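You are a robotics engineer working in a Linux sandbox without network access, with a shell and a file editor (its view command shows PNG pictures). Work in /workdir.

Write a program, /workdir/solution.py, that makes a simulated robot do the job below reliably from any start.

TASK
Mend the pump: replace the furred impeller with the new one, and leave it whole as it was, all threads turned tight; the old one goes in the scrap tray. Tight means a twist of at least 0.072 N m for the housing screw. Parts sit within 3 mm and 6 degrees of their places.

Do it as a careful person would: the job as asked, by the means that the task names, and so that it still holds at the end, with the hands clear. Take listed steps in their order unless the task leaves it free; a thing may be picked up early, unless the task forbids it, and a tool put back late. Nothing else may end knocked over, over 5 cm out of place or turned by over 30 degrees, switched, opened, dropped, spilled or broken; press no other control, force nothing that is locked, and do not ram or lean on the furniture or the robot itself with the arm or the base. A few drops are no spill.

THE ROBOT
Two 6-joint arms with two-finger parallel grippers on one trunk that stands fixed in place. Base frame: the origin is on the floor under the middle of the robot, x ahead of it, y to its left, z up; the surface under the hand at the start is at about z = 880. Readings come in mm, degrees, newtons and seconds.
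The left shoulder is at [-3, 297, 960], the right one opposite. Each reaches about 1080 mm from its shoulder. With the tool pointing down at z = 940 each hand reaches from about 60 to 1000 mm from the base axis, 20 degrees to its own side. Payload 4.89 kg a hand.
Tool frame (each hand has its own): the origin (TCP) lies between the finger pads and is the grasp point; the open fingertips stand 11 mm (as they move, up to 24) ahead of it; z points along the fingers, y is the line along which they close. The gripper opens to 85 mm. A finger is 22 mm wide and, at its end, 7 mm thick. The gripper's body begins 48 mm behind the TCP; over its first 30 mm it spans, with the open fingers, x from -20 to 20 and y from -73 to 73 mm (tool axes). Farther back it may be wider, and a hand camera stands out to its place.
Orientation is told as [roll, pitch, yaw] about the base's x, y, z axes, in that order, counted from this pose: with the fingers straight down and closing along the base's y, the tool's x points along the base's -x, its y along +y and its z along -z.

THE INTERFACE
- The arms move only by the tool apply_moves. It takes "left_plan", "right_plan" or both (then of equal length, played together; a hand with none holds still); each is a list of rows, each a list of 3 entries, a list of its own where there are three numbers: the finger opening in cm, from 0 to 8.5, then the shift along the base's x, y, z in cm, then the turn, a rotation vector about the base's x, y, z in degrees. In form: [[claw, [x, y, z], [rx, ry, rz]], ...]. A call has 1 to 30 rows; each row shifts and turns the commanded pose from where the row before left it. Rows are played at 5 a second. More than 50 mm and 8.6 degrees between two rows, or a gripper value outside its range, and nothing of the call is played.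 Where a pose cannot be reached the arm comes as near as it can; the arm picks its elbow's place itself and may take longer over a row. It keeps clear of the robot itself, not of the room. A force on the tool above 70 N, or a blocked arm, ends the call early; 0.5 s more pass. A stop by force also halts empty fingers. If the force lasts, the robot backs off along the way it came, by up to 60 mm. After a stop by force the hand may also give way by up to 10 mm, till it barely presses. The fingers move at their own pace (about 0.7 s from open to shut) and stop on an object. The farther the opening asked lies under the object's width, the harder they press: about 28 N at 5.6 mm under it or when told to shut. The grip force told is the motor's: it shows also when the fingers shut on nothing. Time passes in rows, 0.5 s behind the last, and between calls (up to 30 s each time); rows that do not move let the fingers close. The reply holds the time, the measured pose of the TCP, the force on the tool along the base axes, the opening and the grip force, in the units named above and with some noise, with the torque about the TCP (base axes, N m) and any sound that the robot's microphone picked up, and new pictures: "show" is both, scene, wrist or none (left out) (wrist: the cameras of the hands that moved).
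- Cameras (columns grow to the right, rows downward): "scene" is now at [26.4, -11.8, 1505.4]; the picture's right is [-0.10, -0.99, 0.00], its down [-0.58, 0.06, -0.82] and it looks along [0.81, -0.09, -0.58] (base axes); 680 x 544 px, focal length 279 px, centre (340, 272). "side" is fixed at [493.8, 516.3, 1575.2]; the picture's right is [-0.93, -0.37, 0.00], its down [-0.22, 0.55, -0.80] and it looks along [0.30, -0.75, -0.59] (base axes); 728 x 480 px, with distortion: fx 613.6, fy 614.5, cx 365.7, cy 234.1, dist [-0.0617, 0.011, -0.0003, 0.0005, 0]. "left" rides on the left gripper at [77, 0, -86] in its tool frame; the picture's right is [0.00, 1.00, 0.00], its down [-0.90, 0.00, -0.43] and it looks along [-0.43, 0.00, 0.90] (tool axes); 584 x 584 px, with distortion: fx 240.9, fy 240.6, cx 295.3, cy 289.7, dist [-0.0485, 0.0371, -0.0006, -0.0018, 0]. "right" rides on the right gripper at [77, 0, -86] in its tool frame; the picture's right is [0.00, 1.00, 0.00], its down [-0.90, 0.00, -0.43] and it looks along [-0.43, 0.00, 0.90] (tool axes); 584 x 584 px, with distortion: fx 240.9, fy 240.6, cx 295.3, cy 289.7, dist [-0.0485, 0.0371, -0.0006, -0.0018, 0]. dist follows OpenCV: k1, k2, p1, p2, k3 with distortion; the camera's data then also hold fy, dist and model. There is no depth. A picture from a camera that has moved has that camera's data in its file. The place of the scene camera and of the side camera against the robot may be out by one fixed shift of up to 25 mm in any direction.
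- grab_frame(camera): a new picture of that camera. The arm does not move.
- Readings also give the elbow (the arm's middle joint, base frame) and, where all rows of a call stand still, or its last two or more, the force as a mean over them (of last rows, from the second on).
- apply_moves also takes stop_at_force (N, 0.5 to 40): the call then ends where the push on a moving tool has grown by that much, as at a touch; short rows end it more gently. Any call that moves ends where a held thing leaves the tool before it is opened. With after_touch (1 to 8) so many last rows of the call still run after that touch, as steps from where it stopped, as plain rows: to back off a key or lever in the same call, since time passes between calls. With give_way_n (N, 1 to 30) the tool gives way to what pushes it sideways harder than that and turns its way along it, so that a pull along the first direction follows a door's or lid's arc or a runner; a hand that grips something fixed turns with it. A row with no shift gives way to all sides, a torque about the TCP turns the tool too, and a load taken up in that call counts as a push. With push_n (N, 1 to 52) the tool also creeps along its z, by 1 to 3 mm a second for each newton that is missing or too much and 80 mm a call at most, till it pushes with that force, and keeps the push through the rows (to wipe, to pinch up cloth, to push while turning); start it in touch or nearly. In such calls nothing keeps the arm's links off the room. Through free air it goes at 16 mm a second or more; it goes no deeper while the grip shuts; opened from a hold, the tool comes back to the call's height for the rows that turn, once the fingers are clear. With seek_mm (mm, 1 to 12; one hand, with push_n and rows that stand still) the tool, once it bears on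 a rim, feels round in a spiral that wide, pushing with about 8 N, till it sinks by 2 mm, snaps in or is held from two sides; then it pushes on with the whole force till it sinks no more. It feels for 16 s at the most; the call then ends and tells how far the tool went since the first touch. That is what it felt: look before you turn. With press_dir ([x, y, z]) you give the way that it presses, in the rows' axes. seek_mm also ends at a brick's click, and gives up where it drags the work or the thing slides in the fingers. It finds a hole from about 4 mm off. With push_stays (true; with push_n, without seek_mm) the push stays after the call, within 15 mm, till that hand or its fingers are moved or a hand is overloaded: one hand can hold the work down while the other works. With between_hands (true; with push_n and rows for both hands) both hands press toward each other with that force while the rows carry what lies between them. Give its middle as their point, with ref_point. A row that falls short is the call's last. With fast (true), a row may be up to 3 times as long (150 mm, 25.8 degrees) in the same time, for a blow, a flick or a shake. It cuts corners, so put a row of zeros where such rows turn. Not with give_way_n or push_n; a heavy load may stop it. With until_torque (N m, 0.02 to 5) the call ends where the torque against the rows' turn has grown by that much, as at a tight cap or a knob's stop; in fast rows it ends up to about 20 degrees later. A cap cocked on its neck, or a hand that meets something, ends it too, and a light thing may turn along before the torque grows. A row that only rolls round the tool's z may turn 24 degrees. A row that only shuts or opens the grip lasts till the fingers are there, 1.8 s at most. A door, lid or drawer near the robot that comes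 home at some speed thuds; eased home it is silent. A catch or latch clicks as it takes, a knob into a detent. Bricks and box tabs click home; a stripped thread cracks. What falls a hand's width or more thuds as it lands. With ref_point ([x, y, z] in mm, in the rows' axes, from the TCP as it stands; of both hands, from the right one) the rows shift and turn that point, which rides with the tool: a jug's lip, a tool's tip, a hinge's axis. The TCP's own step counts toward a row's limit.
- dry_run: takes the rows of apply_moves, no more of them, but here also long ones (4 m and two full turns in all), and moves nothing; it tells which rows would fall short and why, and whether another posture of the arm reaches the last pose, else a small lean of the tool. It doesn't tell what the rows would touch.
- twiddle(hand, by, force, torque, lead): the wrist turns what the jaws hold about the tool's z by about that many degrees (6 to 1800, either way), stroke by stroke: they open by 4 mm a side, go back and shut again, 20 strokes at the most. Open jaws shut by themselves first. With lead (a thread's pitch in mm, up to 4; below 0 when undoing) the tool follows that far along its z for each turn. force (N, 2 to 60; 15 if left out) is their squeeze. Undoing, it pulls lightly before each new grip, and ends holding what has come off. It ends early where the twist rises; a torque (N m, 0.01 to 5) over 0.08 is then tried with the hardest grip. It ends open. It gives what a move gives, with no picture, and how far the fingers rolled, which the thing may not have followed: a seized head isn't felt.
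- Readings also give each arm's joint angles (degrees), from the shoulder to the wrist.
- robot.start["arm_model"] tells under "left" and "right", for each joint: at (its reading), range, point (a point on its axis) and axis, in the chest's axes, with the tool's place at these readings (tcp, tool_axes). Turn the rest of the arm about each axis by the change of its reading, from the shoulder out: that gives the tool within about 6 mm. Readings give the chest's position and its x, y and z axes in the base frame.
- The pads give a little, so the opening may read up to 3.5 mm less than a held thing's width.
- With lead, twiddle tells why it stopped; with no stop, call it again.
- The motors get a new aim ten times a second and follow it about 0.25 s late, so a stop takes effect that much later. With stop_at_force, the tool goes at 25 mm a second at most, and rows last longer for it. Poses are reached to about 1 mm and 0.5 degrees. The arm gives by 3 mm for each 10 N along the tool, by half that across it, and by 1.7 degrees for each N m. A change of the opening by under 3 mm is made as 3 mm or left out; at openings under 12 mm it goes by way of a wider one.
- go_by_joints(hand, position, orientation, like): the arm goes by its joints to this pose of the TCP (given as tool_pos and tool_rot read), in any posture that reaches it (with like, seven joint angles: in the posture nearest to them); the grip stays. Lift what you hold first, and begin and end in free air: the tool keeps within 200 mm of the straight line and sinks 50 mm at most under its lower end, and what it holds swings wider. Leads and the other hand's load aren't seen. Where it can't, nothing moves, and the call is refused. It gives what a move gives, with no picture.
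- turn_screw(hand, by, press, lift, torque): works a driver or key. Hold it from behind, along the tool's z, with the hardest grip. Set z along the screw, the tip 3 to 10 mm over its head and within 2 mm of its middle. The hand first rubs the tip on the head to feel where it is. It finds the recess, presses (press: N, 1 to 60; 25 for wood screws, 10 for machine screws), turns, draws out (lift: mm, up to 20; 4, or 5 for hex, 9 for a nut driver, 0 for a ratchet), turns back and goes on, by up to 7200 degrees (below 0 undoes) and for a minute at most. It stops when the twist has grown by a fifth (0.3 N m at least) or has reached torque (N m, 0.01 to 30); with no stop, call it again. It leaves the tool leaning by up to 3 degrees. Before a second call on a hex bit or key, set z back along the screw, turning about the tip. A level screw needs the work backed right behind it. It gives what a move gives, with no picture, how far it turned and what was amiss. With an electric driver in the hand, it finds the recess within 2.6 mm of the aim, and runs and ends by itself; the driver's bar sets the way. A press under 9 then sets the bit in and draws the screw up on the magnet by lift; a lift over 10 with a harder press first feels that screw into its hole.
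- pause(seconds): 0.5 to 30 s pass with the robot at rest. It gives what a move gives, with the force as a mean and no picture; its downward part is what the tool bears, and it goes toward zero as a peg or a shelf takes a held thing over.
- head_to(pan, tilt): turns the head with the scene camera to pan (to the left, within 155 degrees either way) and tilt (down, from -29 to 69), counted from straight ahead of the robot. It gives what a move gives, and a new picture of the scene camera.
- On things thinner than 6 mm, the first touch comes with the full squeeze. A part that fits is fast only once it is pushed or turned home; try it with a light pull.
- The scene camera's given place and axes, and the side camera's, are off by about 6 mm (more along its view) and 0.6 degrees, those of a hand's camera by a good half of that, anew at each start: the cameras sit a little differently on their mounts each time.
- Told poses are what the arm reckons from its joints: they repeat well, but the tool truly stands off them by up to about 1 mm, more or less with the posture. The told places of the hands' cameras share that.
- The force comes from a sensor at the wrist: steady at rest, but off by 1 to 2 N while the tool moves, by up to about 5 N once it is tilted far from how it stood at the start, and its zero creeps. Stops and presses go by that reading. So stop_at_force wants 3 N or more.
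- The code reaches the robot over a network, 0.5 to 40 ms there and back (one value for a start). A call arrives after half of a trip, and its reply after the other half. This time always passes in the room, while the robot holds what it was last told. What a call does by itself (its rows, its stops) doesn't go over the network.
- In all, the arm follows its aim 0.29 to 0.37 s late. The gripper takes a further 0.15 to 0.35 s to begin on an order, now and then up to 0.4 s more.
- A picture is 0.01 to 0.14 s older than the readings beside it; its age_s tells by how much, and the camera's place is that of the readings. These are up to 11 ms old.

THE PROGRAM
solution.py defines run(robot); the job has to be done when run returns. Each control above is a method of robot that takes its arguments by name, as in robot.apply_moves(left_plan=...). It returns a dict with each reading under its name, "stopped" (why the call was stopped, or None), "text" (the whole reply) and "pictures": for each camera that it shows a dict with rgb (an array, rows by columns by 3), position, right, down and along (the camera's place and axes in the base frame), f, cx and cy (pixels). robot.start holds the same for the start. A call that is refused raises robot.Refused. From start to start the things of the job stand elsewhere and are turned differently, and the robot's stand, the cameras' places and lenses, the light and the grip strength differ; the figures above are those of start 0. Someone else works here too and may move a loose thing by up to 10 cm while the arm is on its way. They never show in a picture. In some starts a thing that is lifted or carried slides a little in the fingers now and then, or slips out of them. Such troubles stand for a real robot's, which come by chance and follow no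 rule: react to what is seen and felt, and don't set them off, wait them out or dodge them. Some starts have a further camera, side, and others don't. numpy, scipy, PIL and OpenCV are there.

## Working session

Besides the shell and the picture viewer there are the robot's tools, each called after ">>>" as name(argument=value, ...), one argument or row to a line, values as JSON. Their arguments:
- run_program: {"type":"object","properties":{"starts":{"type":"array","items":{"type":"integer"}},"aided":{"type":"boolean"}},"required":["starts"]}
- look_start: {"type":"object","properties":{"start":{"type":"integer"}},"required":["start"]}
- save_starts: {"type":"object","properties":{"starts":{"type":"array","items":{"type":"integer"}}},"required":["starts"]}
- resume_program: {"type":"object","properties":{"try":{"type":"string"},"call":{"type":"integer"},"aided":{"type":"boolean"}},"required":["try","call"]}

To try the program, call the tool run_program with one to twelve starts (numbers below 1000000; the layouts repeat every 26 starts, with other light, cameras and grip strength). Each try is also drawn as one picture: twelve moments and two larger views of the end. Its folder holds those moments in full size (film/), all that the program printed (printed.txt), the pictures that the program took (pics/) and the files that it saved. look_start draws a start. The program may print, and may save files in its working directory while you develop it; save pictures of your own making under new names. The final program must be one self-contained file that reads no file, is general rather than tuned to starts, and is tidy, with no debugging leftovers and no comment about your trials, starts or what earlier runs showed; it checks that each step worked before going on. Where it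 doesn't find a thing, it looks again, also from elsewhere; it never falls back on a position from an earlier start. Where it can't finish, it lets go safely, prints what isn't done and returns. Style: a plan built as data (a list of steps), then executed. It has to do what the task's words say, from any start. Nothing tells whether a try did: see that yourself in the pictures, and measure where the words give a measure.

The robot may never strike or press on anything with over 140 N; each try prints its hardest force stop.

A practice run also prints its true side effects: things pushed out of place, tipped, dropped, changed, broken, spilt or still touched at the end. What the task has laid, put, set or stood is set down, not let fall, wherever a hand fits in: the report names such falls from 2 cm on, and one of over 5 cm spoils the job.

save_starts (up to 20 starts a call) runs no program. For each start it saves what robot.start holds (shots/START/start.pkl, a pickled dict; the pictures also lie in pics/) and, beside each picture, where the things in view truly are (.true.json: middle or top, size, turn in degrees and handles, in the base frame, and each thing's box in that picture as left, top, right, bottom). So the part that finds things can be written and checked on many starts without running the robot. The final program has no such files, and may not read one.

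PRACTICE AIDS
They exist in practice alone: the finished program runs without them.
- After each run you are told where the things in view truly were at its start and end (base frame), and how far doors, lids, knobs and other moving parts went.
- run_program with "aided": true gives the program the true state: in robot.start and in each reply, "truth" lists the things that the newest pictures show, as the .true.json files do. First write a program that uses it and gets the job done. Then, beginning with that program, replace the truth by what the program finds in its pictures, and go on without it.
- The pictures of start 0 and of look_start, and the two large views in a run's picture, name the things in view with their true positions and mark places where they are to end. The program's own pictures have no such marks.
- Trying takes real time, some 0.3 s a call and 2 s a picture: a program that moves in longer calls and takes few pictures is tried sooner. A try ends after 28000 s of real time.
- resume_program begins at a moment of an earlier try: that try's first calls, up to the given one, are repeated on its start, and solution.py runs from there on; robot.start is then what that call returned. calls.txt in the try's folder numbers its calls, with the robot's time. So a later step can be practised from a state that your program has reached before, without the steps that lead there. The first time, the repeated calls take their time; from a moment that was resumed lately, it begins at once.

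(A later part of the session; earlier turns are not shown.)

>>> run_program(
  starts=[300,301,302,303,304,305,306,307,308,309,310,311],
  aided=true,
)

```text
start 300: the program crashed; ended at 494 s after 234 calls; force stops 0; side effects: drainpump housing is still touched; picture: runs/044_start300/film.png
truly, at the start (base frame, mm): new impeller middle [746.0, -79.0, 903.0], turned -141.0 degrees; pump housing middle [786.0, 30.0, 998.0], turned -90.0 degrees; housing screw middle [795.0, 78.0, 957.0], turned -90.0 degrees; drainpump scrap top [805.0, 220.0, 894.0], turned -90.0 degrees
truly, at the end (base frame, mm): new impeller middle [746.0, -79.0, 903.0], turned -141.0 degrees; pump housing middle [787.0, 31.0, 1008.0], turned -89.0 degrees; housing screw middle [797.0, 79.0, 967.0], turned 137.0 degrees; housing screw middle [798.0, -82.0, 893.0], turned 42.0 degrees; drainpump scrap top [805.0, 220.0, 894.0], turned -90.0 degrees; pump motor middle [795.0, 30.0, 934.0], turned -90.0 degrees; drain pump job board middle [805.0, 30.0, 893.0], turned -90.0 degrees; cross screwdriver middle [851.0, -145.0, 905.0], turned -90.0 degrees; scrap tray middle [805.0, 220.0, 904.0], turned -90.0 degrees; drain pump leaflet middle [1066.0, 100.0, 1013.0], turned -96.0 degrees; washed stamp middle [950.0, -310.0, 915.0], turned -90.0 degrees; ticket printer power switch middle [1105.0, -250.0, 944.0], turned to -0.0 degrees (shut 0.0, open 24.0)
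truly, parts that move: ticket printer power switch turns from 0 (shut) to 24 (open) degrees: -0 at the start, -0 to -0 on the way, -0 at the end; ticket printer print key slides from 0 (shut) to 3 (open) mm: -0 at the start, -0 to -0 on the way, -0 at the end; ticket printer lid turns from 0 (shut) to 95 (open) degrees: -0 at the start, -0 to -0 on the way, -0 at the end
Done: the pump has its new impeller and both screws are tight.
Traceback (most recent call last):
  File "solution.py", line 1864, in run
    if recipe == 'a': hand.move(seat.shifted(Z * 1.5), pace=2.5, show='wrist')
                      ~~~~~~~~~^^^^^^^^^^^^^^^^^^^^^^^^^^^^^^^^^^^^^^^^^^^^^^^
  File "solution.py", line 793, in move
    raise Trouble(f"the {self.name} hand fell short of its goal")
<run_path>.Trouble: the left hand fell short of its goal

start 301: the program crashed; ended at 404 s after 169 calls; force stops 0; side effects: drainpump housing is still touched; drainpump driver is still touched; picture: runs/044_start301/film.png
truly, at the start (base frame, mm): new impeller middle [775.0, -150.0, 903.0], turned -90.0 degrees; strainer middle [795.0, -20.0, 981.0], turned -90.0 degrees; pump housing middle [786.0, -20.0, 998.0], turned -90.0 degrees; housing screw middle [795.0, 28.0, 957.0], turned -90.0 degrees; housing screw middle [795.0, -68.0, 957.0], turned -90.0 degrees; drainpump scrap top [805.0, 170.0, 894.0], turned -90.0 degrees
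truly, at the end (base frame, mm): new impeller middle [775.0, -150.0, 903.0], turned -90.0 degrees; strainer middle [795.0, -20.0, 981.0], turned -90.0 degrees; pump housing middle [786.0, -18.0, 1008.0], turned -90.0 degrees; housing screw middle [796.0, 31.0, 968.0], turned 172.0 degrees; housing screw middle [796.0, -65.0, 968.0], turned 166.0 degrees; drainpump scrap top [805.0, 170.0, 894.0], turned -90.0 degrees; cross screwdriver middle [785.0, 497.0, 970.0], turned 90.0 degrees; pump motor middle [795.0, -20.0, 934.0], turned -90.0 degrees; drain pump job board middle [805.0, -20.0, 893.0], turned -90.0 degrees; scrap tray middle [805.0, 170.0, 904.0], turned -90.0 degrees; drain pump leaflet middle [1065.0, 59.0, 1013.0], turned -83.0 degrees; tickets drawer middle [804.0, 300.0, 698.0], slid to 0.0 (shut 0.0, open 390.0); washed stamp middle [950.0, -360.0, 915.0], turned -90.0 degrees; bag sealer arm middle [1120.0, 707.0, 1039.0], turned to -0.0 degrees (shut 0.0, open 18.0); ticket printer power switch middle [1105.0, -300.0, 944.0], turned to -0.0 degrees (shut 0.0, open 24.0); bag sealer middle [1120.0, 750.0, 930.0], turned 0.0 degrees
truly, parts that move: ticket printer power switch turns from 0 (shut) to 24 (open) degrees: -0 at the start, -0 to -0 on the way, -0 at the end; ticket printer print key slides from 0 (shut) to 3 (open) mm: -0 at the start, -0 to -0 on the way, -0 at the end; ticket printer lid turns from 0 (shut) to 95 (open) degrees: -0 at the start, -0 to -0 on the way, -0 at the end; tickets drawer slides from 0 (shut) to 390 (open) mm: 0 at the start, 0 to 0 on the way, 0 at the end; bag sealer timer dial turns from -80 (shut) to 80 (open) degrees: -80 at the start, -80 to -80 on the way, -80 at the end; bag sealer arm turns from 0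 (shut) to 18 (open) degrees: -0 at the start, -0 to -0 on the way, -0 at the end
Done: the pump has its new impeller and both screws are tight.
Traceback (most recent call last):
  File "solution.py", line 1870, in run
    hand.move(seat.shifted(Z * 1.5), pace=2.5, show='wrist')
    ~~~~~~~~~^^^^^^^^^^^^^^^^^^^^^^^^^^^^^^^^^^^^^^^^^^^^^^^
  File "solution.py", line 793, in move
    raise Trouble(f"the {self.name} hand fell short of its goal")
<run_path>.Trouble: the right hand fell short of its goal

start 302: the program crashed; ended at 375 s after 161 calls; force stops 0; side effects: drainpump housing is still touched; picture: runs/044_start302/film.png
truly, at the start (base frame, mm): new impeller middle [712.0, -97.0, 901.0], turned 9.0 degrees; pump housing middle [786.0, 30.0, 998.0], turned -90.0 degrees; housing screw middle [795.0, -18.0, 957.0], turned -90.0 degrees; drainpump scrap top [793.0, 168.0, 894.0], turned -96.0 degrees; scrap tray middle [793.0, 168.0, 904.0], turned -96.0 degrees; pump motor middle [795.0, 30.0, 934.0], turned -90.0 degrees
truly, at the end (base frame, mm): new impeller middle [712.0, -97.0, 901.0], turned 9.0 degrees; pump housing middle [784.0, 29.0, 1008.0], turned -89.0 degrees; housing screw middle [794.0, 78.0, 968.0], turned 135.0 degrees; housing screw middle [795.0, -19.0, 967.0], turned 127.0 degrees; drainpump scrap top [793.0, 168.0, 894.0], turned -96.0 degrees; pump motor middle [795.0, 29.0, 934.0], turned -90.0 degrees; drain pump job board middle [805.0, 30.0, 893.0], turned -90.0 degrees; scrap tray middle [793.0, 168.0, 904.0], turned -96.0 degrees; cross screwdriver middle [852.0, -146.0, 905.0], turned -90.0 degrees; drain pump leaflet middle [1068.0, 147.0, 1013.0], turned -88.0 degrees; washed stamp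 middle [950.0, -310.0, 915.0], turned -90.0 degrees; ticket printer power switch middle [1104.0, -250.0, 944.0], turned to -0.0 degrees (shut 0.0, open 24.0)
truly, parts that move: ticket printer power switch turns from 0 (shut) to 24 (open) degrees: -0 at the start, -0 to -0 on the way, -0 at the end; ticket printer print key slides from 0 (shut) to 3 (open) mm: -0 at the start, -0 to -0 on the way, -0 at the end; ticket printer lid turns from 0 (shut) to 95 (open) degrees: -0 at the start, -0 to -0 on the way, -0 at the end
Done: the pump has its new impeller and both screws are tight.
Traceback (most recent call last):
  File "solution.py", line 1864, in run
    if recipe == 'a': hand.move(seat.shifted(Z * 1.5), pace=2.5, show='wrist')
                      ~~~~~~~~~^^^^^^^^^^^^^^^^^^^^^^^^^^^^^^^^^^^^^^^^^^^^^^^
  File "solution.py", line 793, in move
    raise Trouble(f"the {self.name} hand fell short of its goal")
<run_path>.Trouble: the left hand fell short of its goal

start 303: the program crashed; ended at 389 s after 161 calls; force stops 0; side effects: drainpump housing is still touched; drainpump driver is still touched; picture: runs/044_start303/film.png
truly, at the start (base frame, mm): new impeller middle [737.0, -286.0, 903.0], turned -107.0 degrees; pump housing middle [786.0, -120.0, 998.0], turned -90.0 degrees; housing screw middle [795.0, -72.0, 957.0], turned -90.0 degrees; drainpump scrap top [805.0, 70.0, 894.0], turned -90.0 degrees; cross screwdriver middle [855.0, -295.0, 905.0], turned -90.0 degrees
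truly, at the end (base frame, mm): new impeller middle [737.0, -286.0, 903.0], turned -107.0 degrees; pump housing middle [786.0, -118.0, 1008.0], turned -90.0 degrees; housing screw middle [796.0, -71.0, 967.0], turned 165.0 degrees; housing screw middle [796.0, -167.0, 967.0], turned 158.0 degrees; drainpump scrap top [805.0, 70.0, 894.0], turned -90.0 degrees; cross screwdriver middle [785.0, 397.0, 969.0], turned 90.0 degrees; pump motor middle [795.0, -120.0, 934.0], turned -90.0 degrees; drain pump job board middle [805.0, -120.0, 893.0], turned -90.0 degrees; scrap tray middle [805.0, 70.0, 904.0], turned -90.0 degrees; drain pump leaflet middle [1063.0, -46.0, 1013.0], turned -95.0 degrees; tickets drawer middle [804.0, 200.0, 698.0], slid to 0.0 (shut 0.0, open 390.0); washed stamp middle [950.0, -460.0, 915.0], turned -90.0 degrees; bag sealer arm middle [1120.0, 607.0, 1039.0], turned to -0.0 degrees (shut 0.0, open 18.0); ticket printer power switch middle [1105.0, -400.0, 944.0], turned to -0.0 degrees (shut 0.0, open 24.0); bag sealer middle [1120.0, 650.0, 930.0], turned 0.0 degrees
truly, parts that move: ticket printer power switch turns from 0 (shut) to 24 (open) degrees: -0 at the start, -0 to -0 on the way, -0 at the end; ticket printer print key slides from 0 (shut) to 3 (open) mm: -0 at the start, -0 to -0 on the way, -0 at the end; ticket printer lid turns from 0 (shut) to 95 (open) degrees: -0 at the start, -0 to -0 on the way, -0 at the end; tickets drawer slides from 0 (shut) to 390 (open) mm: 0 at the start, 0 to 0 on the way, 0 at the end; bag sealer timer dial turns from -80 (shut) to 80 (open) degrees: -80 at the start, -80 to -80 on the way, -80 at the end; bag sealer arm turns from 0 (shut) to 18 (open) degrees: -0 at the start, -0 to -0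 on the way, -0 at the end
Done: the pump has its new impeller and both screws are tight.
Traceback (most recent call last):
  File "solution.py", line 1864, in run
    if recipe == 'a': hand.move(seat.shifted(Z * 1.5), pace=2.5, show='wrist')
                      ~~~~~~~~~^^^^^^^^^^^^^^^^^^^^^^^^^^^^^^^^^^^^^^^^^^^^^^^
  File "solution.py", line 793, in move
    raise Trouble(f"the {self.name} hand fell short of its goal")
<run_path>.Trouble: the right hand fell short of its goal

start 304: the program crashed; ended at 372 s after 154 calls; force stops 0; side effects: drainpump housing is still touched; picture: runs/044_start304/film.png
truly, at the start (base frame, mm): new impeller middle [751.0, -79.0, 903.0], turned -169.0 degrees; pump housing middle [786.0, 30.0, 998.0], turned -90.0 degrees; housing screw middle [795.0, 78.0, 957.0], turned -90.0 degrees; housing screw middle [795.0, -18.0, 957.0], turned -90.0 degrees; drainpump scrap top [805.0, 220.0, 894.0], turned -90.0 degrees; pump motor middle [795.0, 30.0, 934.0], turned -90.0 degrees; scrap tray middle [805.0, 220.0, 904.0], turned -90.0 degrees; cross screwdriver middle [855.0, -145.0, 905.0], turned -90.0 degrees; drain pump job board middle [805.0, 30.0, 893.0], turned -90.0 degrees
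truly, at the end (base frame, mm): new impeller middle [751.0, -79.0, 903.0], turned -169.0 degrees; pump housing middle [786.0, 30.0, 1008.0], turned -91.0 degrees; housing screw middle [796.0, 78.0, 968.0], turned 133.0 degrees; housing screw middle [794.0, -18.0, 967.0], turned 126.0 degrees; drainpump scrap top [805.0, 220.0, 894.0], turned -90.0 degrees; pump motor middle [795.0, 30.0, 934.0], turned -90.0 degrees; drain pump job board middle [805.0, 30.0, 893.0], turned -90.0 degrees; cross screwdriver middle [856.0, -144.0, 905.0], turned -91.0 degrees; scrap tray middle [805.0, 220.0, 904.0], turned -90.0 degrees; drain pump leaflet middle [1062.0, 114.0, 1013.0], turned -89.0 degrees; washed stamp middle [950.0, -310.0, 915.0], turned -90.0 degrees; ticket printer power switch middle [1104.0, -250.0, 944.0], turned to -0.0 degrees (shut 0.0, open 24.0)
truly, parts that move: ticket printer power switch turns from 0 (shut) to 24 (open) degrees: -0 at the start, -0 to -0 on the way, -0 at the end; ticket printer print key slides from 0 (shut) to 3 (open) mm: -0 at the start, -0 to -0 on the way, -0 at the end; ticket printer lid turns from 0 (shut) to 95 (open) degrees: -0 at the start, -0 to -0 on the way, -0 at the end
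Done: the pump has its new impeller and both screws are tight.
Traceback (most recent call last):
  File "solution.py", line 1870, in run
    hand.move(seat.shifted(Z * 1.5), pace=2.5, show='wrist')
    ~~~~~~~~~^^^^^^^^^^^^^^^^^^^^^^^^^^^^^^^^^^^^^^^^^^^^^^^
  File "solution.py", line 793, in move
    raise Trouble(f"the {self.name} hand fell short of its goal")
<run_path>.Trouble: the left hand fell short of its goal

start 305: the program crashed; ended at 397 s after 168 calls; force stops 0; side effects: drainpump housing is still touched; drainpump driver is still touched; picture: runs/044_start305/film.png
truly, at the start (base frame, mm): new impeller middle [775.0, -150.0, 903.0], turned -90.0 degrees; pump housing middle [786.0, -20.0, 998.0], turned -90.0 degrees; housing screw middle [795.0, 28.0, 957.0], turned -90.0 degrees; drainpump scrap top [805.0, 170.0, 894.0], turned -90.0 degrees
truly, at the end (base frame, mm): new impeller middle [775.0, -150.0, 903.0], turned -90.0 degrees; pump housing middle [787.0, -19.0, 1009.0], turned -89.0 degrees; housing screw middle [797.0, 29.0, 968.0], turned 165.0 degrees; housing screw middle [798.0, -67.0, 968.0], turned -179.0 degrees; drainpump scrap top [805.0, 170.0, 894.0], turned -90.0 degrees; cross screwdriver middle [788.0, 497.0, 970.0], turned 90.0 degrees; pump motor middle [795.0, -20.0, 934.0], turned -89.0 degrees; drain pump job board middle [805.0, -20.0, 893.0], turned -90.0 degrees; scrap tray middle [805.0, 170.0, 904.0], turned -90.0 degrees; drain pump leaflet middle [1055.0, 91.0, 1013.0], turned -91.0 degrees; tickets drawer middle [804.0, 300.0, 698.0], slid to 0.0 (shut 0.0, open 390.0); washed stamp middle [950.0, -360.0, 915.0], turned -90.0 degrees; bag sealer arm middle [1120.0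, 707.0, 1039.0], turned to -0.0 degrees (shut 0.0, open 18.0); ticket printer power switch middle [1104.0, -300.0, 944.0], turned to -0.0 degrees (shut 0.0, open 24.0); bag sealer middle [1120.0, 750.0, 930.0], turned 0.0 degrees
truly, parts that move: ticket printer power switch turns from 0 (shut) to 24 (open) degrees: -0 at the start, -0 to -0 on the way, -0 at the end; ticket printer print key slides from 0 (shut) to 3 (open) mm: -0 at the start, -0 to -0 on the way, -0 at the end; ticket printer lid turns from 0 (shut) to 95 (open) degrees: -0 at the start, -0 to -0 on the way, -0 at the end; tickets drawer slides from 0 (shut) to 390 (open) mm: 0 at the start, 0 to 0 on the way, 0 at the end; bag sealer timer dial turns from -80 (shut) to 80 (open) degrees: -80 at the start, -80 to -80 on the way, -80 at the end; bag sealer arm turns from 0 (shut) to 18 (open) degrees: -0 at the start, -0 to -0 on the way, -0 at the end
Done: the pump has its new impeller and both screws are tight.
Traceback (most recent call last):
  File "solution.py", line 1870, in run
    hand.move(seat.shifted(Z * 1.5), pace=2.5, show='wrist')
    ~~~~~~~~~^^^^^^^^^^^^^^^^^^^^^^^^^^^^^^^^^^^^^^^^^^^^^^^
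  File "solution.py", line 793, in move
    raise Trouble(f"the {self.name} hand fell short of its goal")
<run_path>.Trouble: the right hand fell short of its goal

start 306: the program crashed; ended at 512 s after 249 calls; force stops 0; side effects: drainpump housing is still touched; drainpump driver is still touched; picture: runs/044_start306/film.png
truly, at the start (base frame, mm): new impeller middle [710.0, -173.0, 901.0], turned -37.0 degrees; strainer middle [795.0, -20.0, 981.0], turned -90.0 degrees; pump housing middle [786.0, -20.0, 998.0], turned -90.0 degrees; housing screw middle [795.0, 28.0, 957.0], turned -90.0 degrees; housing screw middle [795.0, -68.0, 957.0], turned -90.0 degrees; furred impeller middle [795.0, -20.0, 969.0], turned -90.0 degrees; drainpump scrap top [805.0, 170.0, 894.0], turned -90.0 degrees; cross screwdriver middle [855.0, -195.0, 905.0], turned -90.0 degrees; pump motor middle [795.0, -20.0, 934.0], turned -90.0 degrees
truly, at the end (base frame, mm): new impeller middle [710.0, -173.0, 901.0], turned -37.0 degrees; strainer middle [795.0, -21.0, 981.0], turned -90.0 degrees; pump housing middle [787.0, -19.0, 1008.0], turned -90.0 degrees; housing screw middle [797.0, 30.0, 968.0], turned 168.0 degrees; housing screw middle [797.0, -68.0, 968.0], turned -159.0 degrees; furred impeller middle [795.0, -20.0, 969.0], turned -90.0 degrees; drainpump scrap top [805.0, 170.0, 894.0], turned -90.0 degrees; cross screwdriver middle [785.0, 496.0, 969.0], turned 90.0 degrees; pump motor middle [795.0, -21.0, 934.0], turned -90.0 degrees; drain pump job board middle [805.0, -20.0, 893.0], turned -90.0 degrees; scrap tray middle [805.0, 170.0, 904.0], turned -90.0 degrees; drain pump leaflet middle [1051.0, 73.0, 1013.0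], turned -92.0 degrees; bag sealer timer dial middle [1068.0, 600.0, 912.0], turned to -80.0 degrees (shut -80.0, open 80.0); tickets drawer middle [804.0, 300.0, 698.0], slid to 0.0 (shut 0.0, open 390.0); washed stamp middle [950.0, -360.0, 915.0], turned -90.0 degrees; bag sealer arm middle [1120.0, 707.0, 1039.0], turned to -0.0 degrees (shut 0.0, open 18.0)
truly, parts that move: ticket printer power switch turns from 0 (shut) to 24 (open) degrees: -0 at the start, -0 to -0 on the way, -0 at the end; ticket printer print key slides from 0 (shut) to 3 (open) mm: -0 at the start, -0 to -0 on the way, -0 at the end; tickets drawer slides from 0 (shut) to 390 (open) mm: 0 at the start, 0 to 0 on the way, 0 at the end; bag sealer timer dial turns from -80 (shut) to 80 (open) degrees: -80 at the start, -80 to -80 on the way, -80 at the end; bag sealer arm turns from 0 (shut) to 18 (open) degrees: -0 at the start, -0 to -0 on the way, -0 at the end
Done: the pump has its new impeller and both screws are tight.
Traceback (most recent call last):
  File "solution.py", line 1864, in run
    if recipe == 'a': hand.move(seat.shifted(Z * 1.5), pace=2.5, show='wrist')
                      ~~~~~~~~~^^^^^^^^^^^^^^^^^^^^^^^^^^^^^^^^^^^^^^^^^^^^^^^
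  File "solution.py", line 793, in move
    raise Trouble(f"the {self.name} hand fell short of its goal")
<run_path>.Trouble: the right hand fell short of its goal

start 307: the program crashed; ended at 502 s after 234 calls; force stops 0; side effects: drainpump housing is still touched; drainpump driver is still touched; picture: runs/044_start307/film.png
truly, at the start (base frame, mm): new impeller middle [775.0, -150.0, 903.0], turned -90.0 degrees; pump housing middle [786.0, -20.0, 998.0], turned -90.0 degrees; housing screw middle [795.0, 28.0, 957.0], turned -90.0 degrees; housing screw middle [795.0, -68.0, 957.0], turned -90.0 degrees; drainpump scrap top [787.0, 125.0, 894.0], turned 161.0 degrees; pump motor middle [795.0, -20.0, 934.0], turned -90.0 degrees; cross screwdriver middle [855.0, -195.0, 905.0], turned -90.0 degrees; drain pump job board middle [805.0, -20.0, 893.0], turned -90.0 degrees
truly, at the end (base frame, mm): new impeller middle [775.0, -150.0, 903.0], turned -90.0 degrees; pump housing middle [786.0, -20.0, 1008.0], turned -92.0 degrees; housing screw middle [797.0, 29.0, 968.0], turned 159.0 degrees; housing screw middle [820.0, -95.0, 893.0], turned -74.0 degrees; drainpump scrap top [787.0, 125.0, 894.0], turned 161.0 degrees; cross screwdriver middle [786.0, 496.0, 969.0], turned 89.0 degrees; pump motor middle [795.0, -21.0, 934.0], turned -90.0 degrees; drain pump job board middle [805.0, -20.0, 893.0], turned -90.0 degrees; scrap tray middle [787.0, 125.0, 904.0], turned 161.0 degrees; drain pump leaflet middle [1054.0, 55.0, 1013.0], turned -87.0 degrees; bag sealer timer dial middle [1068.0, 600.0, 912.0], turned to -80.0 degrees (shut -80.0, open 80.0); tickets drawer middle [804.0, 300.0, 698.0], slid to 0.0 (shut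 0.0, open 390.0); washed stamp middle [950.0, -360.0, 915.0], turned -90.0 degrees; bag sealer arm middle [1120.0, 707.0, 1039.0], turned to -0.0 degrees (shut 0.0, open 18.0); ticket printer power switch middle [1104.0, -300.0, 944.0], turned to -0.0 degrees (shut 0.0, open 24.0); bag sealer middle [1120.0, 750.0, 930.0], turned 0.0 degrees
truly, parts that move: ticket printer power switch turns from 0 (shut) to 24 (open) degrees: -0 at the start, -0 to -0 on the way, -0 at the end; ticket printer print key slides from 0 (shut) to 3 (open) mm: -0 at the start, -0 to -0 on the way, -0 at the end; ticket printer lid turns from 0 (shut) to 95 (open) degrees: -0 at the start, -0 to -0 on the way, -0 at the end; tickets drawer slides from 0 (shut) to 390 (open) mm: 0 at the start, 0 to 0 on the way, 0 at the end; bag sealer timer dial turns from -80 (shut) to 80 (open) degrees: -80 at the start, -80 to -80 on the way, -80 at the end; bag sealer arm turns from 0 (shut) to 18 (open) degrees: -0 at the start, -0 to -0 on the way, -0 at the end
Trying to undo the first screw: the screwdriver has slipped out of the right hand.
Done: the pump has its new impeller and both screws are tight.
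Traceback (most recent call last):
  File "solution.py", line 1864, in run
    if recipe == 'a': hand.move(seat.shifted(Z * 1.5), pace=2.5, show='wrist')
                      ~~~~~~~~~^^^^^^^^^^^^^^^^^^^^^^^^^^^^^^^^^^^^^^^^^^^^^^^
  File "solution.py", line 793, in move
    raise Trouble(f"the {self.name} hand fell short of its goal")
<run_path>.Trouble: the right hand fell short of its goal

start 308: the program crashed; ended at 386 s after 177 calls; force stops 0; side effects: drainpump housing is still touched; picture: runs/044_start308/film.png
truly, at the start (base frame, mm): new impeller middle [725.0, -50.0, 903.0], turned -90.0 degrees; strainer middle [745.0, 80.0, 981.0], turned -90.0 degrees; pump housing middle [736.0, 80.0, 998.0], turned -90.0 degrees; housing screw middle [745.0, 128.0, 957.0], turned -90.0 degrees; housing screw middle [745.0, 32.0, 957.0], turned -90.0 degrees; furred impeller middle [745.0, 80.0, 969.0], turned -90.0 degrees; drainpump scrap top [755.0, 270.0, 894.0], turned -90.0 degrees; scrap tray middle [755.0, 270.0, 904.0], turned -90.0 degrees; pump motor middle [745.0, 80.0, 934.0], turned -90.0 degrees; drain pump job board middle [755.0, 80.0, 893.0], turned -90.0 degrees; cross screwdriver middle [805.0, -95.0, 905.0], turned -90.0 degrees
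truly, at the end (base frame, mm): new impeller middle [725.0, -50.0, 903.0], turned -90.0 degrees; strainer middle [745.0, 79.0, 981.0], turned -91.0 degrees; pump housing middle [736.0, 81.0, 1008.0], turned -90.0 degrees; housing screw middle [746.0, 130.0, 967.0], turned 109.0 degrees; housing screw middle [747.0, 32.0, 967.0], turned -67.0 degrees; furred impeller middle [745.0, 79.0, 969.0], turned -90.0 degrees; drainpump scrap top [755.0, 270.0, 894.0], turned -90.0 degrees; pump motor middle [745.0, 80.0, 934.0], turned -91.0 degrees; drain pump job board middle [755.0, 80.0, 893.0], turned -90.0 degrees; cross screwdriver middle [803.0, -95.0, 905.0], turned -91.0 degrees; scrap tray middle [755.0, 270.0, 904.0], turned -90.0 degrees; drain pump leaflet middle [1012.0, 150.0, 1013.0], turned -91.0 degrees; washed stamp middle [900.0, -260.0, 915.0], turned -90.0 degrees; ticket printer power switch middle [1054.0, -200.0, 944.0], turned to -0.0 degrees (shut 0.0, open 24.0)
truly, parts that move: ticket printer power switch turns from 0 (shut) to 24 (open) degrees: -0 at the start, -0 to -0 on the way, -0 at the end; ticket printer print key slides from 0 (shut) to 3 (open) mm: -0 at the start, -0 to -0 on the way, -0 at the end; ticket printer lid turns from 0 (shut) to 95 (open) degrees: -0 at the start, -0 to -0 on the way, -0 at the end
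Done: the pump has its new impeller and both screws are tight.
Traceback (most recent call last):
  File "solution.py", line 1870, in run
    hand.move(seat.shifted(Z * 1.5), pace=2.5, show='wrist')
    ~~~~~~~~~^^^^^^^^^^^^^^^^^^^^^^^^^^^^^^^^^^^^^^^^^^^^^^^
  File "solution.py", line 793, in move
    raise Trouble(f"the {self.name} hand fell short of its goal")
<run_path>.Trouble: the left hand fell short of its goal

start 309: the program crashed; ended at 521 s after 257 calls; force stops 0; side effects: drainpump housing is still touched; drainpump driver is still touched; picture: runs/044_start309/film.png
truly, at the start (base frame, mm): new impeller middle [755.0, -219.0, 903.0], turned -124.0 degrees; strainer middle [795.0, -70.0, 981.0], turned -90.0 degrees; pump housing middle [786.0, -70.0, 998.0], turned -90.0 degrees; housing screw middle [795.0, -118.0, 957.0], turned -90.0 degrees; furred impeller middle [795.0, -70.0, 969.0], turned -90.0 degrees; drainpump scrap top [805.0, 120.0, 894.0], turned -90.0 degrees
truly, at the end (base frame, mm): new impeller middle [755.0, -219.0, 903.0], turned -124.0 degrees; strainer middle [794.0, -69.0, 981.0], turned -91.0 degrees; pump housing middle [786.0, -70.0, 1008.0], turned -89.0 degrees; housing screw middle [796.0, -22.0, 967.0], turned 128.0 degrees; housing screw middle [798.0, -119.0, 968.0], turned -148.0 degrees; furred impeller middle [795.0, -70.0, 969.0], turned -89.0 degrees; drainpump scrap top [805.0, 120.0, 894.0], turned -90.0 degrees; cross screwdriver middle [787.0, 446.0, 970.0], turned 90.0 degrees; pump motor middle [795.0, -70.0, 934.0], turned -90.0 degrees; drain pump job board middle [805.0, -70.0, 893.0], turned -90.0 degrees; scrap tray middle [805.0, 120.0, 904.0], turned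 -90.0 degrees; drain pump leaflet middle [1055.0, 11.0, 1013.0], turned -84.0 degrees; bag sealer timer dial middle [1068.0, 550.0, 912.0], turned to -80.0 degrees (shut -80.0, open 80.0); tickets drawer middle [804.0, 250.0, 698.0], slid to 0.0 (shut 0.0, open 390.0); washed stamp middle [950.0, -410.0, 915.0], turned -90.0 degrees; bag sealer arm middle [1120.0, 657.0, 1039.0], turned to -0.0 degrees (shut 0.0, open 18.0)
truly, parts that move: ticket printer power switch turns from 0 (shut) to 24 (open) degrees: -0 at the start, -0 to -0 on the way, -0 at the end; ticket printer lid turns from 0 (shut) to 95 (open) degrees: -0 at the start, -0 to -0 on the way, -0 at the end; tickets drawer slides from 0 (shut) to 390 (open) mm: 0 at the start, 0 to 0 on the way, 0 at the end; ticket printer print key slides from 0 (shut) to 3 (open) mm: -0 at the start, -0 to -0 on the way, -0 at the end; bag sealer timer dial turns from -80 (shut) to 80 (open) degrees: -80 at the start, -80 to -80 on the way, -80 at the end; bag sealer arm turns from 0 (shut) to 18 (open) degrees: -0 at the start, -0 to -0 on the way, -0 at the end
Done: the pump has its new impeller and both screws are tight.
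Traceback (most recent call last):
  File "solution.py", line 1864, in run
    if recipe == 'a': hand.move(seat.shifted(Z * 1.5), pace=2.5, show='wrist')
                      ~~~~~~~~~^^^^^^^^^^^^^^^^^^^^^^^^^^^^^^^^^^^^^^^^^^^^^^^
  File "solution.py", line 793, in move
    raise Trouble(f"the {self.name} hand fell short of its goal")
<run_path>.Trouble: the right hand fell short of its goal

start 310: the program crashed; ended at 446 s after 199 calls; force stops 0; side effects: drainpump housing is still touched; drainpump driver is still touched; picture: runs/044_start310/film.png
truly, at the start (base frame, mm): new impeller middle [772.0, -243.0, 903.0], turned 126.0 degrees; strainer middle [845.0, -120.0, 981.0], turned -90.0 degrees; pump housing middle [836.0, -120.0, 998.0], turned -90.0 degrees; housing screw middle [845.0, -168.0, 957.0], turned -90.0 degrees; drainpump scrap top [855.0, 70.0, 894.0], turned -90.0 degrees
truly, at the end (base frame, mm): new impeller middle [772.0, -243.0, 903.0], turned 126.0 degrees; strainer middle [845.0, -122.0, 981.0], turned -90.0 degrees; pump housing middle [836.0, -120.0, 1008.0], turned -89.0 degrees; housing screw middle [847.0, -71.0, 968.0], turned 172.0 degrees; housing screw middle [847.0, -167.0, 968.0], turned 151.0 degrees; drainpump scrap top [855.0, 70.0, 894.0], turned -90.0 degrees; cross screwdriver middle [833.0, 396.0, 970.0], turned 90.0 degrees; pump motor middle [846.0, -121.0, 934.0], turned -90.0 degrees; drain pump job board middle [855.0, -121.0, 893.0], turned -90.0 degrees; scrap tray middle [855.0, 70.0, 904.0], turned -90.0 degrees; drain pump leaflet middle [1099.0, -18.0, 1013.0], turned -93.0 degrees; bag sealer timer dial middle [1118.0, 500.0, 912.0], turned to -80.0 degrees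 (shut -80.0, open 80.0); tickets drawer middle [854.0, 200.0, 698.0], slid to 0.0 (shut 0.0, open 390.0); washed stamp middle [1000.0, -460.0, 915.0], turned -90.0 degrees; bag sealer arm middle [1170.0, 607.0, 1039.0], turned to -0.0 degrees (shut 0.0, open 18.0); ticket printer power switch middle [1154.0, -400.0, 944.0], turned to -0.0 degrees (shut 0.0, open 24.0)
truly, parts that move: ticket printer power switch turns from 0 (shut) to 24 (open) degrees: -0 at the start, -0 to -0 on the way, -0 at the end; ticket printer print key slides from 0 (shut) to 3 (open) mm: -0 at the start, -0 to -0 on the way, -0 at the end; ticket printer lid turns from 0 (shut) to 95 (open) degrees: -0 at the start, -0 to -0 on the way, -0 at the end; tickets drawer slides from 0 (shut) to 390 (open) mm: 0 at the start, 0 to 0 on the way, 0 at the end; bag sealer timer dial turns from -80 (shut) to 80 (open) degrees: -80 at the start, -80 to -80 on the way, -80 at the end; bag sealer arm turns from 0 (shut) to 18 (open) degrees: -0 at the start, -0 to -0 on the way, -0 at the end
Done: the pump has its new impeller and both screws are tight.
Traceback (most recent call last):
  File "solution.py", line 1864, in run
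    if recipe == 'a': hand.move(seat.shifted(Z * 1.5), pace=2.5, show='wrist')
                      ~~~~~~~~~^^^^^^^^^^^^^^^^^^^^^^^^^^^^^^^^^^^^^^^^^^^^^^^
  File "solution.py", line 793, in move
    raise Trouble(f"the {self.name} hand fell short of its goal")
<run_path>.Trouble: the right hand fell short of its goal

start 311: the program ran to its end; ended at 474 s after 224 calls; force stops 0; side effects: drainpump housing is still touched; picture: runs/044_start311/film.png
truly, at the start (base frame, mm): new impeller middle [690.0, -24.0, 903.0], turned -101.0 degrees; pump housing middle [736.0, 80.0, 998.0], turned -90.0 degrees; housing screw middle [745.0, 128.0, 957.0], turned -90.0 degrees; housing screw middle [745.0, 32.0, 957.0], turned -90.0 degrees; drainpump scrap top [755.0, 270.0, 894.0], turned -90.0 degrees; scrap tray middle [755.0, 270.0, 904.0], turned -90.0 degrees; pump motor middle [745.0, 80.0, 934.0], turned -90.0 degrees; drain pump job board middle [755.0, 80.0, 893.0], turned -90.0 degrees
truly, at the end (base frame, mm): new impeller middle [690.0, -24.0, 903.0], turned -101.0 degrees; pump housing middle [736.0, 79.0, 1002.0], turned -90.0 degrees; housing screw middle [760.0, 131.0, 964.0], turned -149.0 degrees; housing screw middle [756.0, 26.0, 964.0], turned 5.0 degrees; drainpump scrap top [755.0, 270.0, 894.0], turned -90.0 degrees; pump motor middle [745.0, 79.0, 934.0], turned -90.0 degrees; drain pump job board middle [755.0, 79.0, 893.0], turned -90.0 degrees; cross screwdriver middle [801.0, -95.0, 905.0], turned -90.0 degrees; scrap tray middle [755.0, 270.0, 904.0], turned -90.0 degrees; drain pump leaflet middle [1013.0, 172.0, 1013.0], turned -81.0 degrees; washed stamp middle [900.0, -260.0, 915.0],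 turned -90.0 degrees; ticket printer power switch middle [1055.0, -200.0, 944.0], turned to -0.0 degrees (shut 0.0, open 24.0)
truly, parts that move: ticket printer power switch turns from 0 (shut) to 24 (open) degrees: -0 at the start, -0 to -0 on the way, -0 at the end; ticket printer print key slides from 0 (shut) to 3 (open) mm: -0 at the start, -0 to -0 on the way, -0 at the end; ticket printer lid turns from 0 (shut) to 95 (open) degrees: -0 at the start, -0 to -0 on the way, -0 at the end
Done: the pump has its new impeller and both screws are tight.
```

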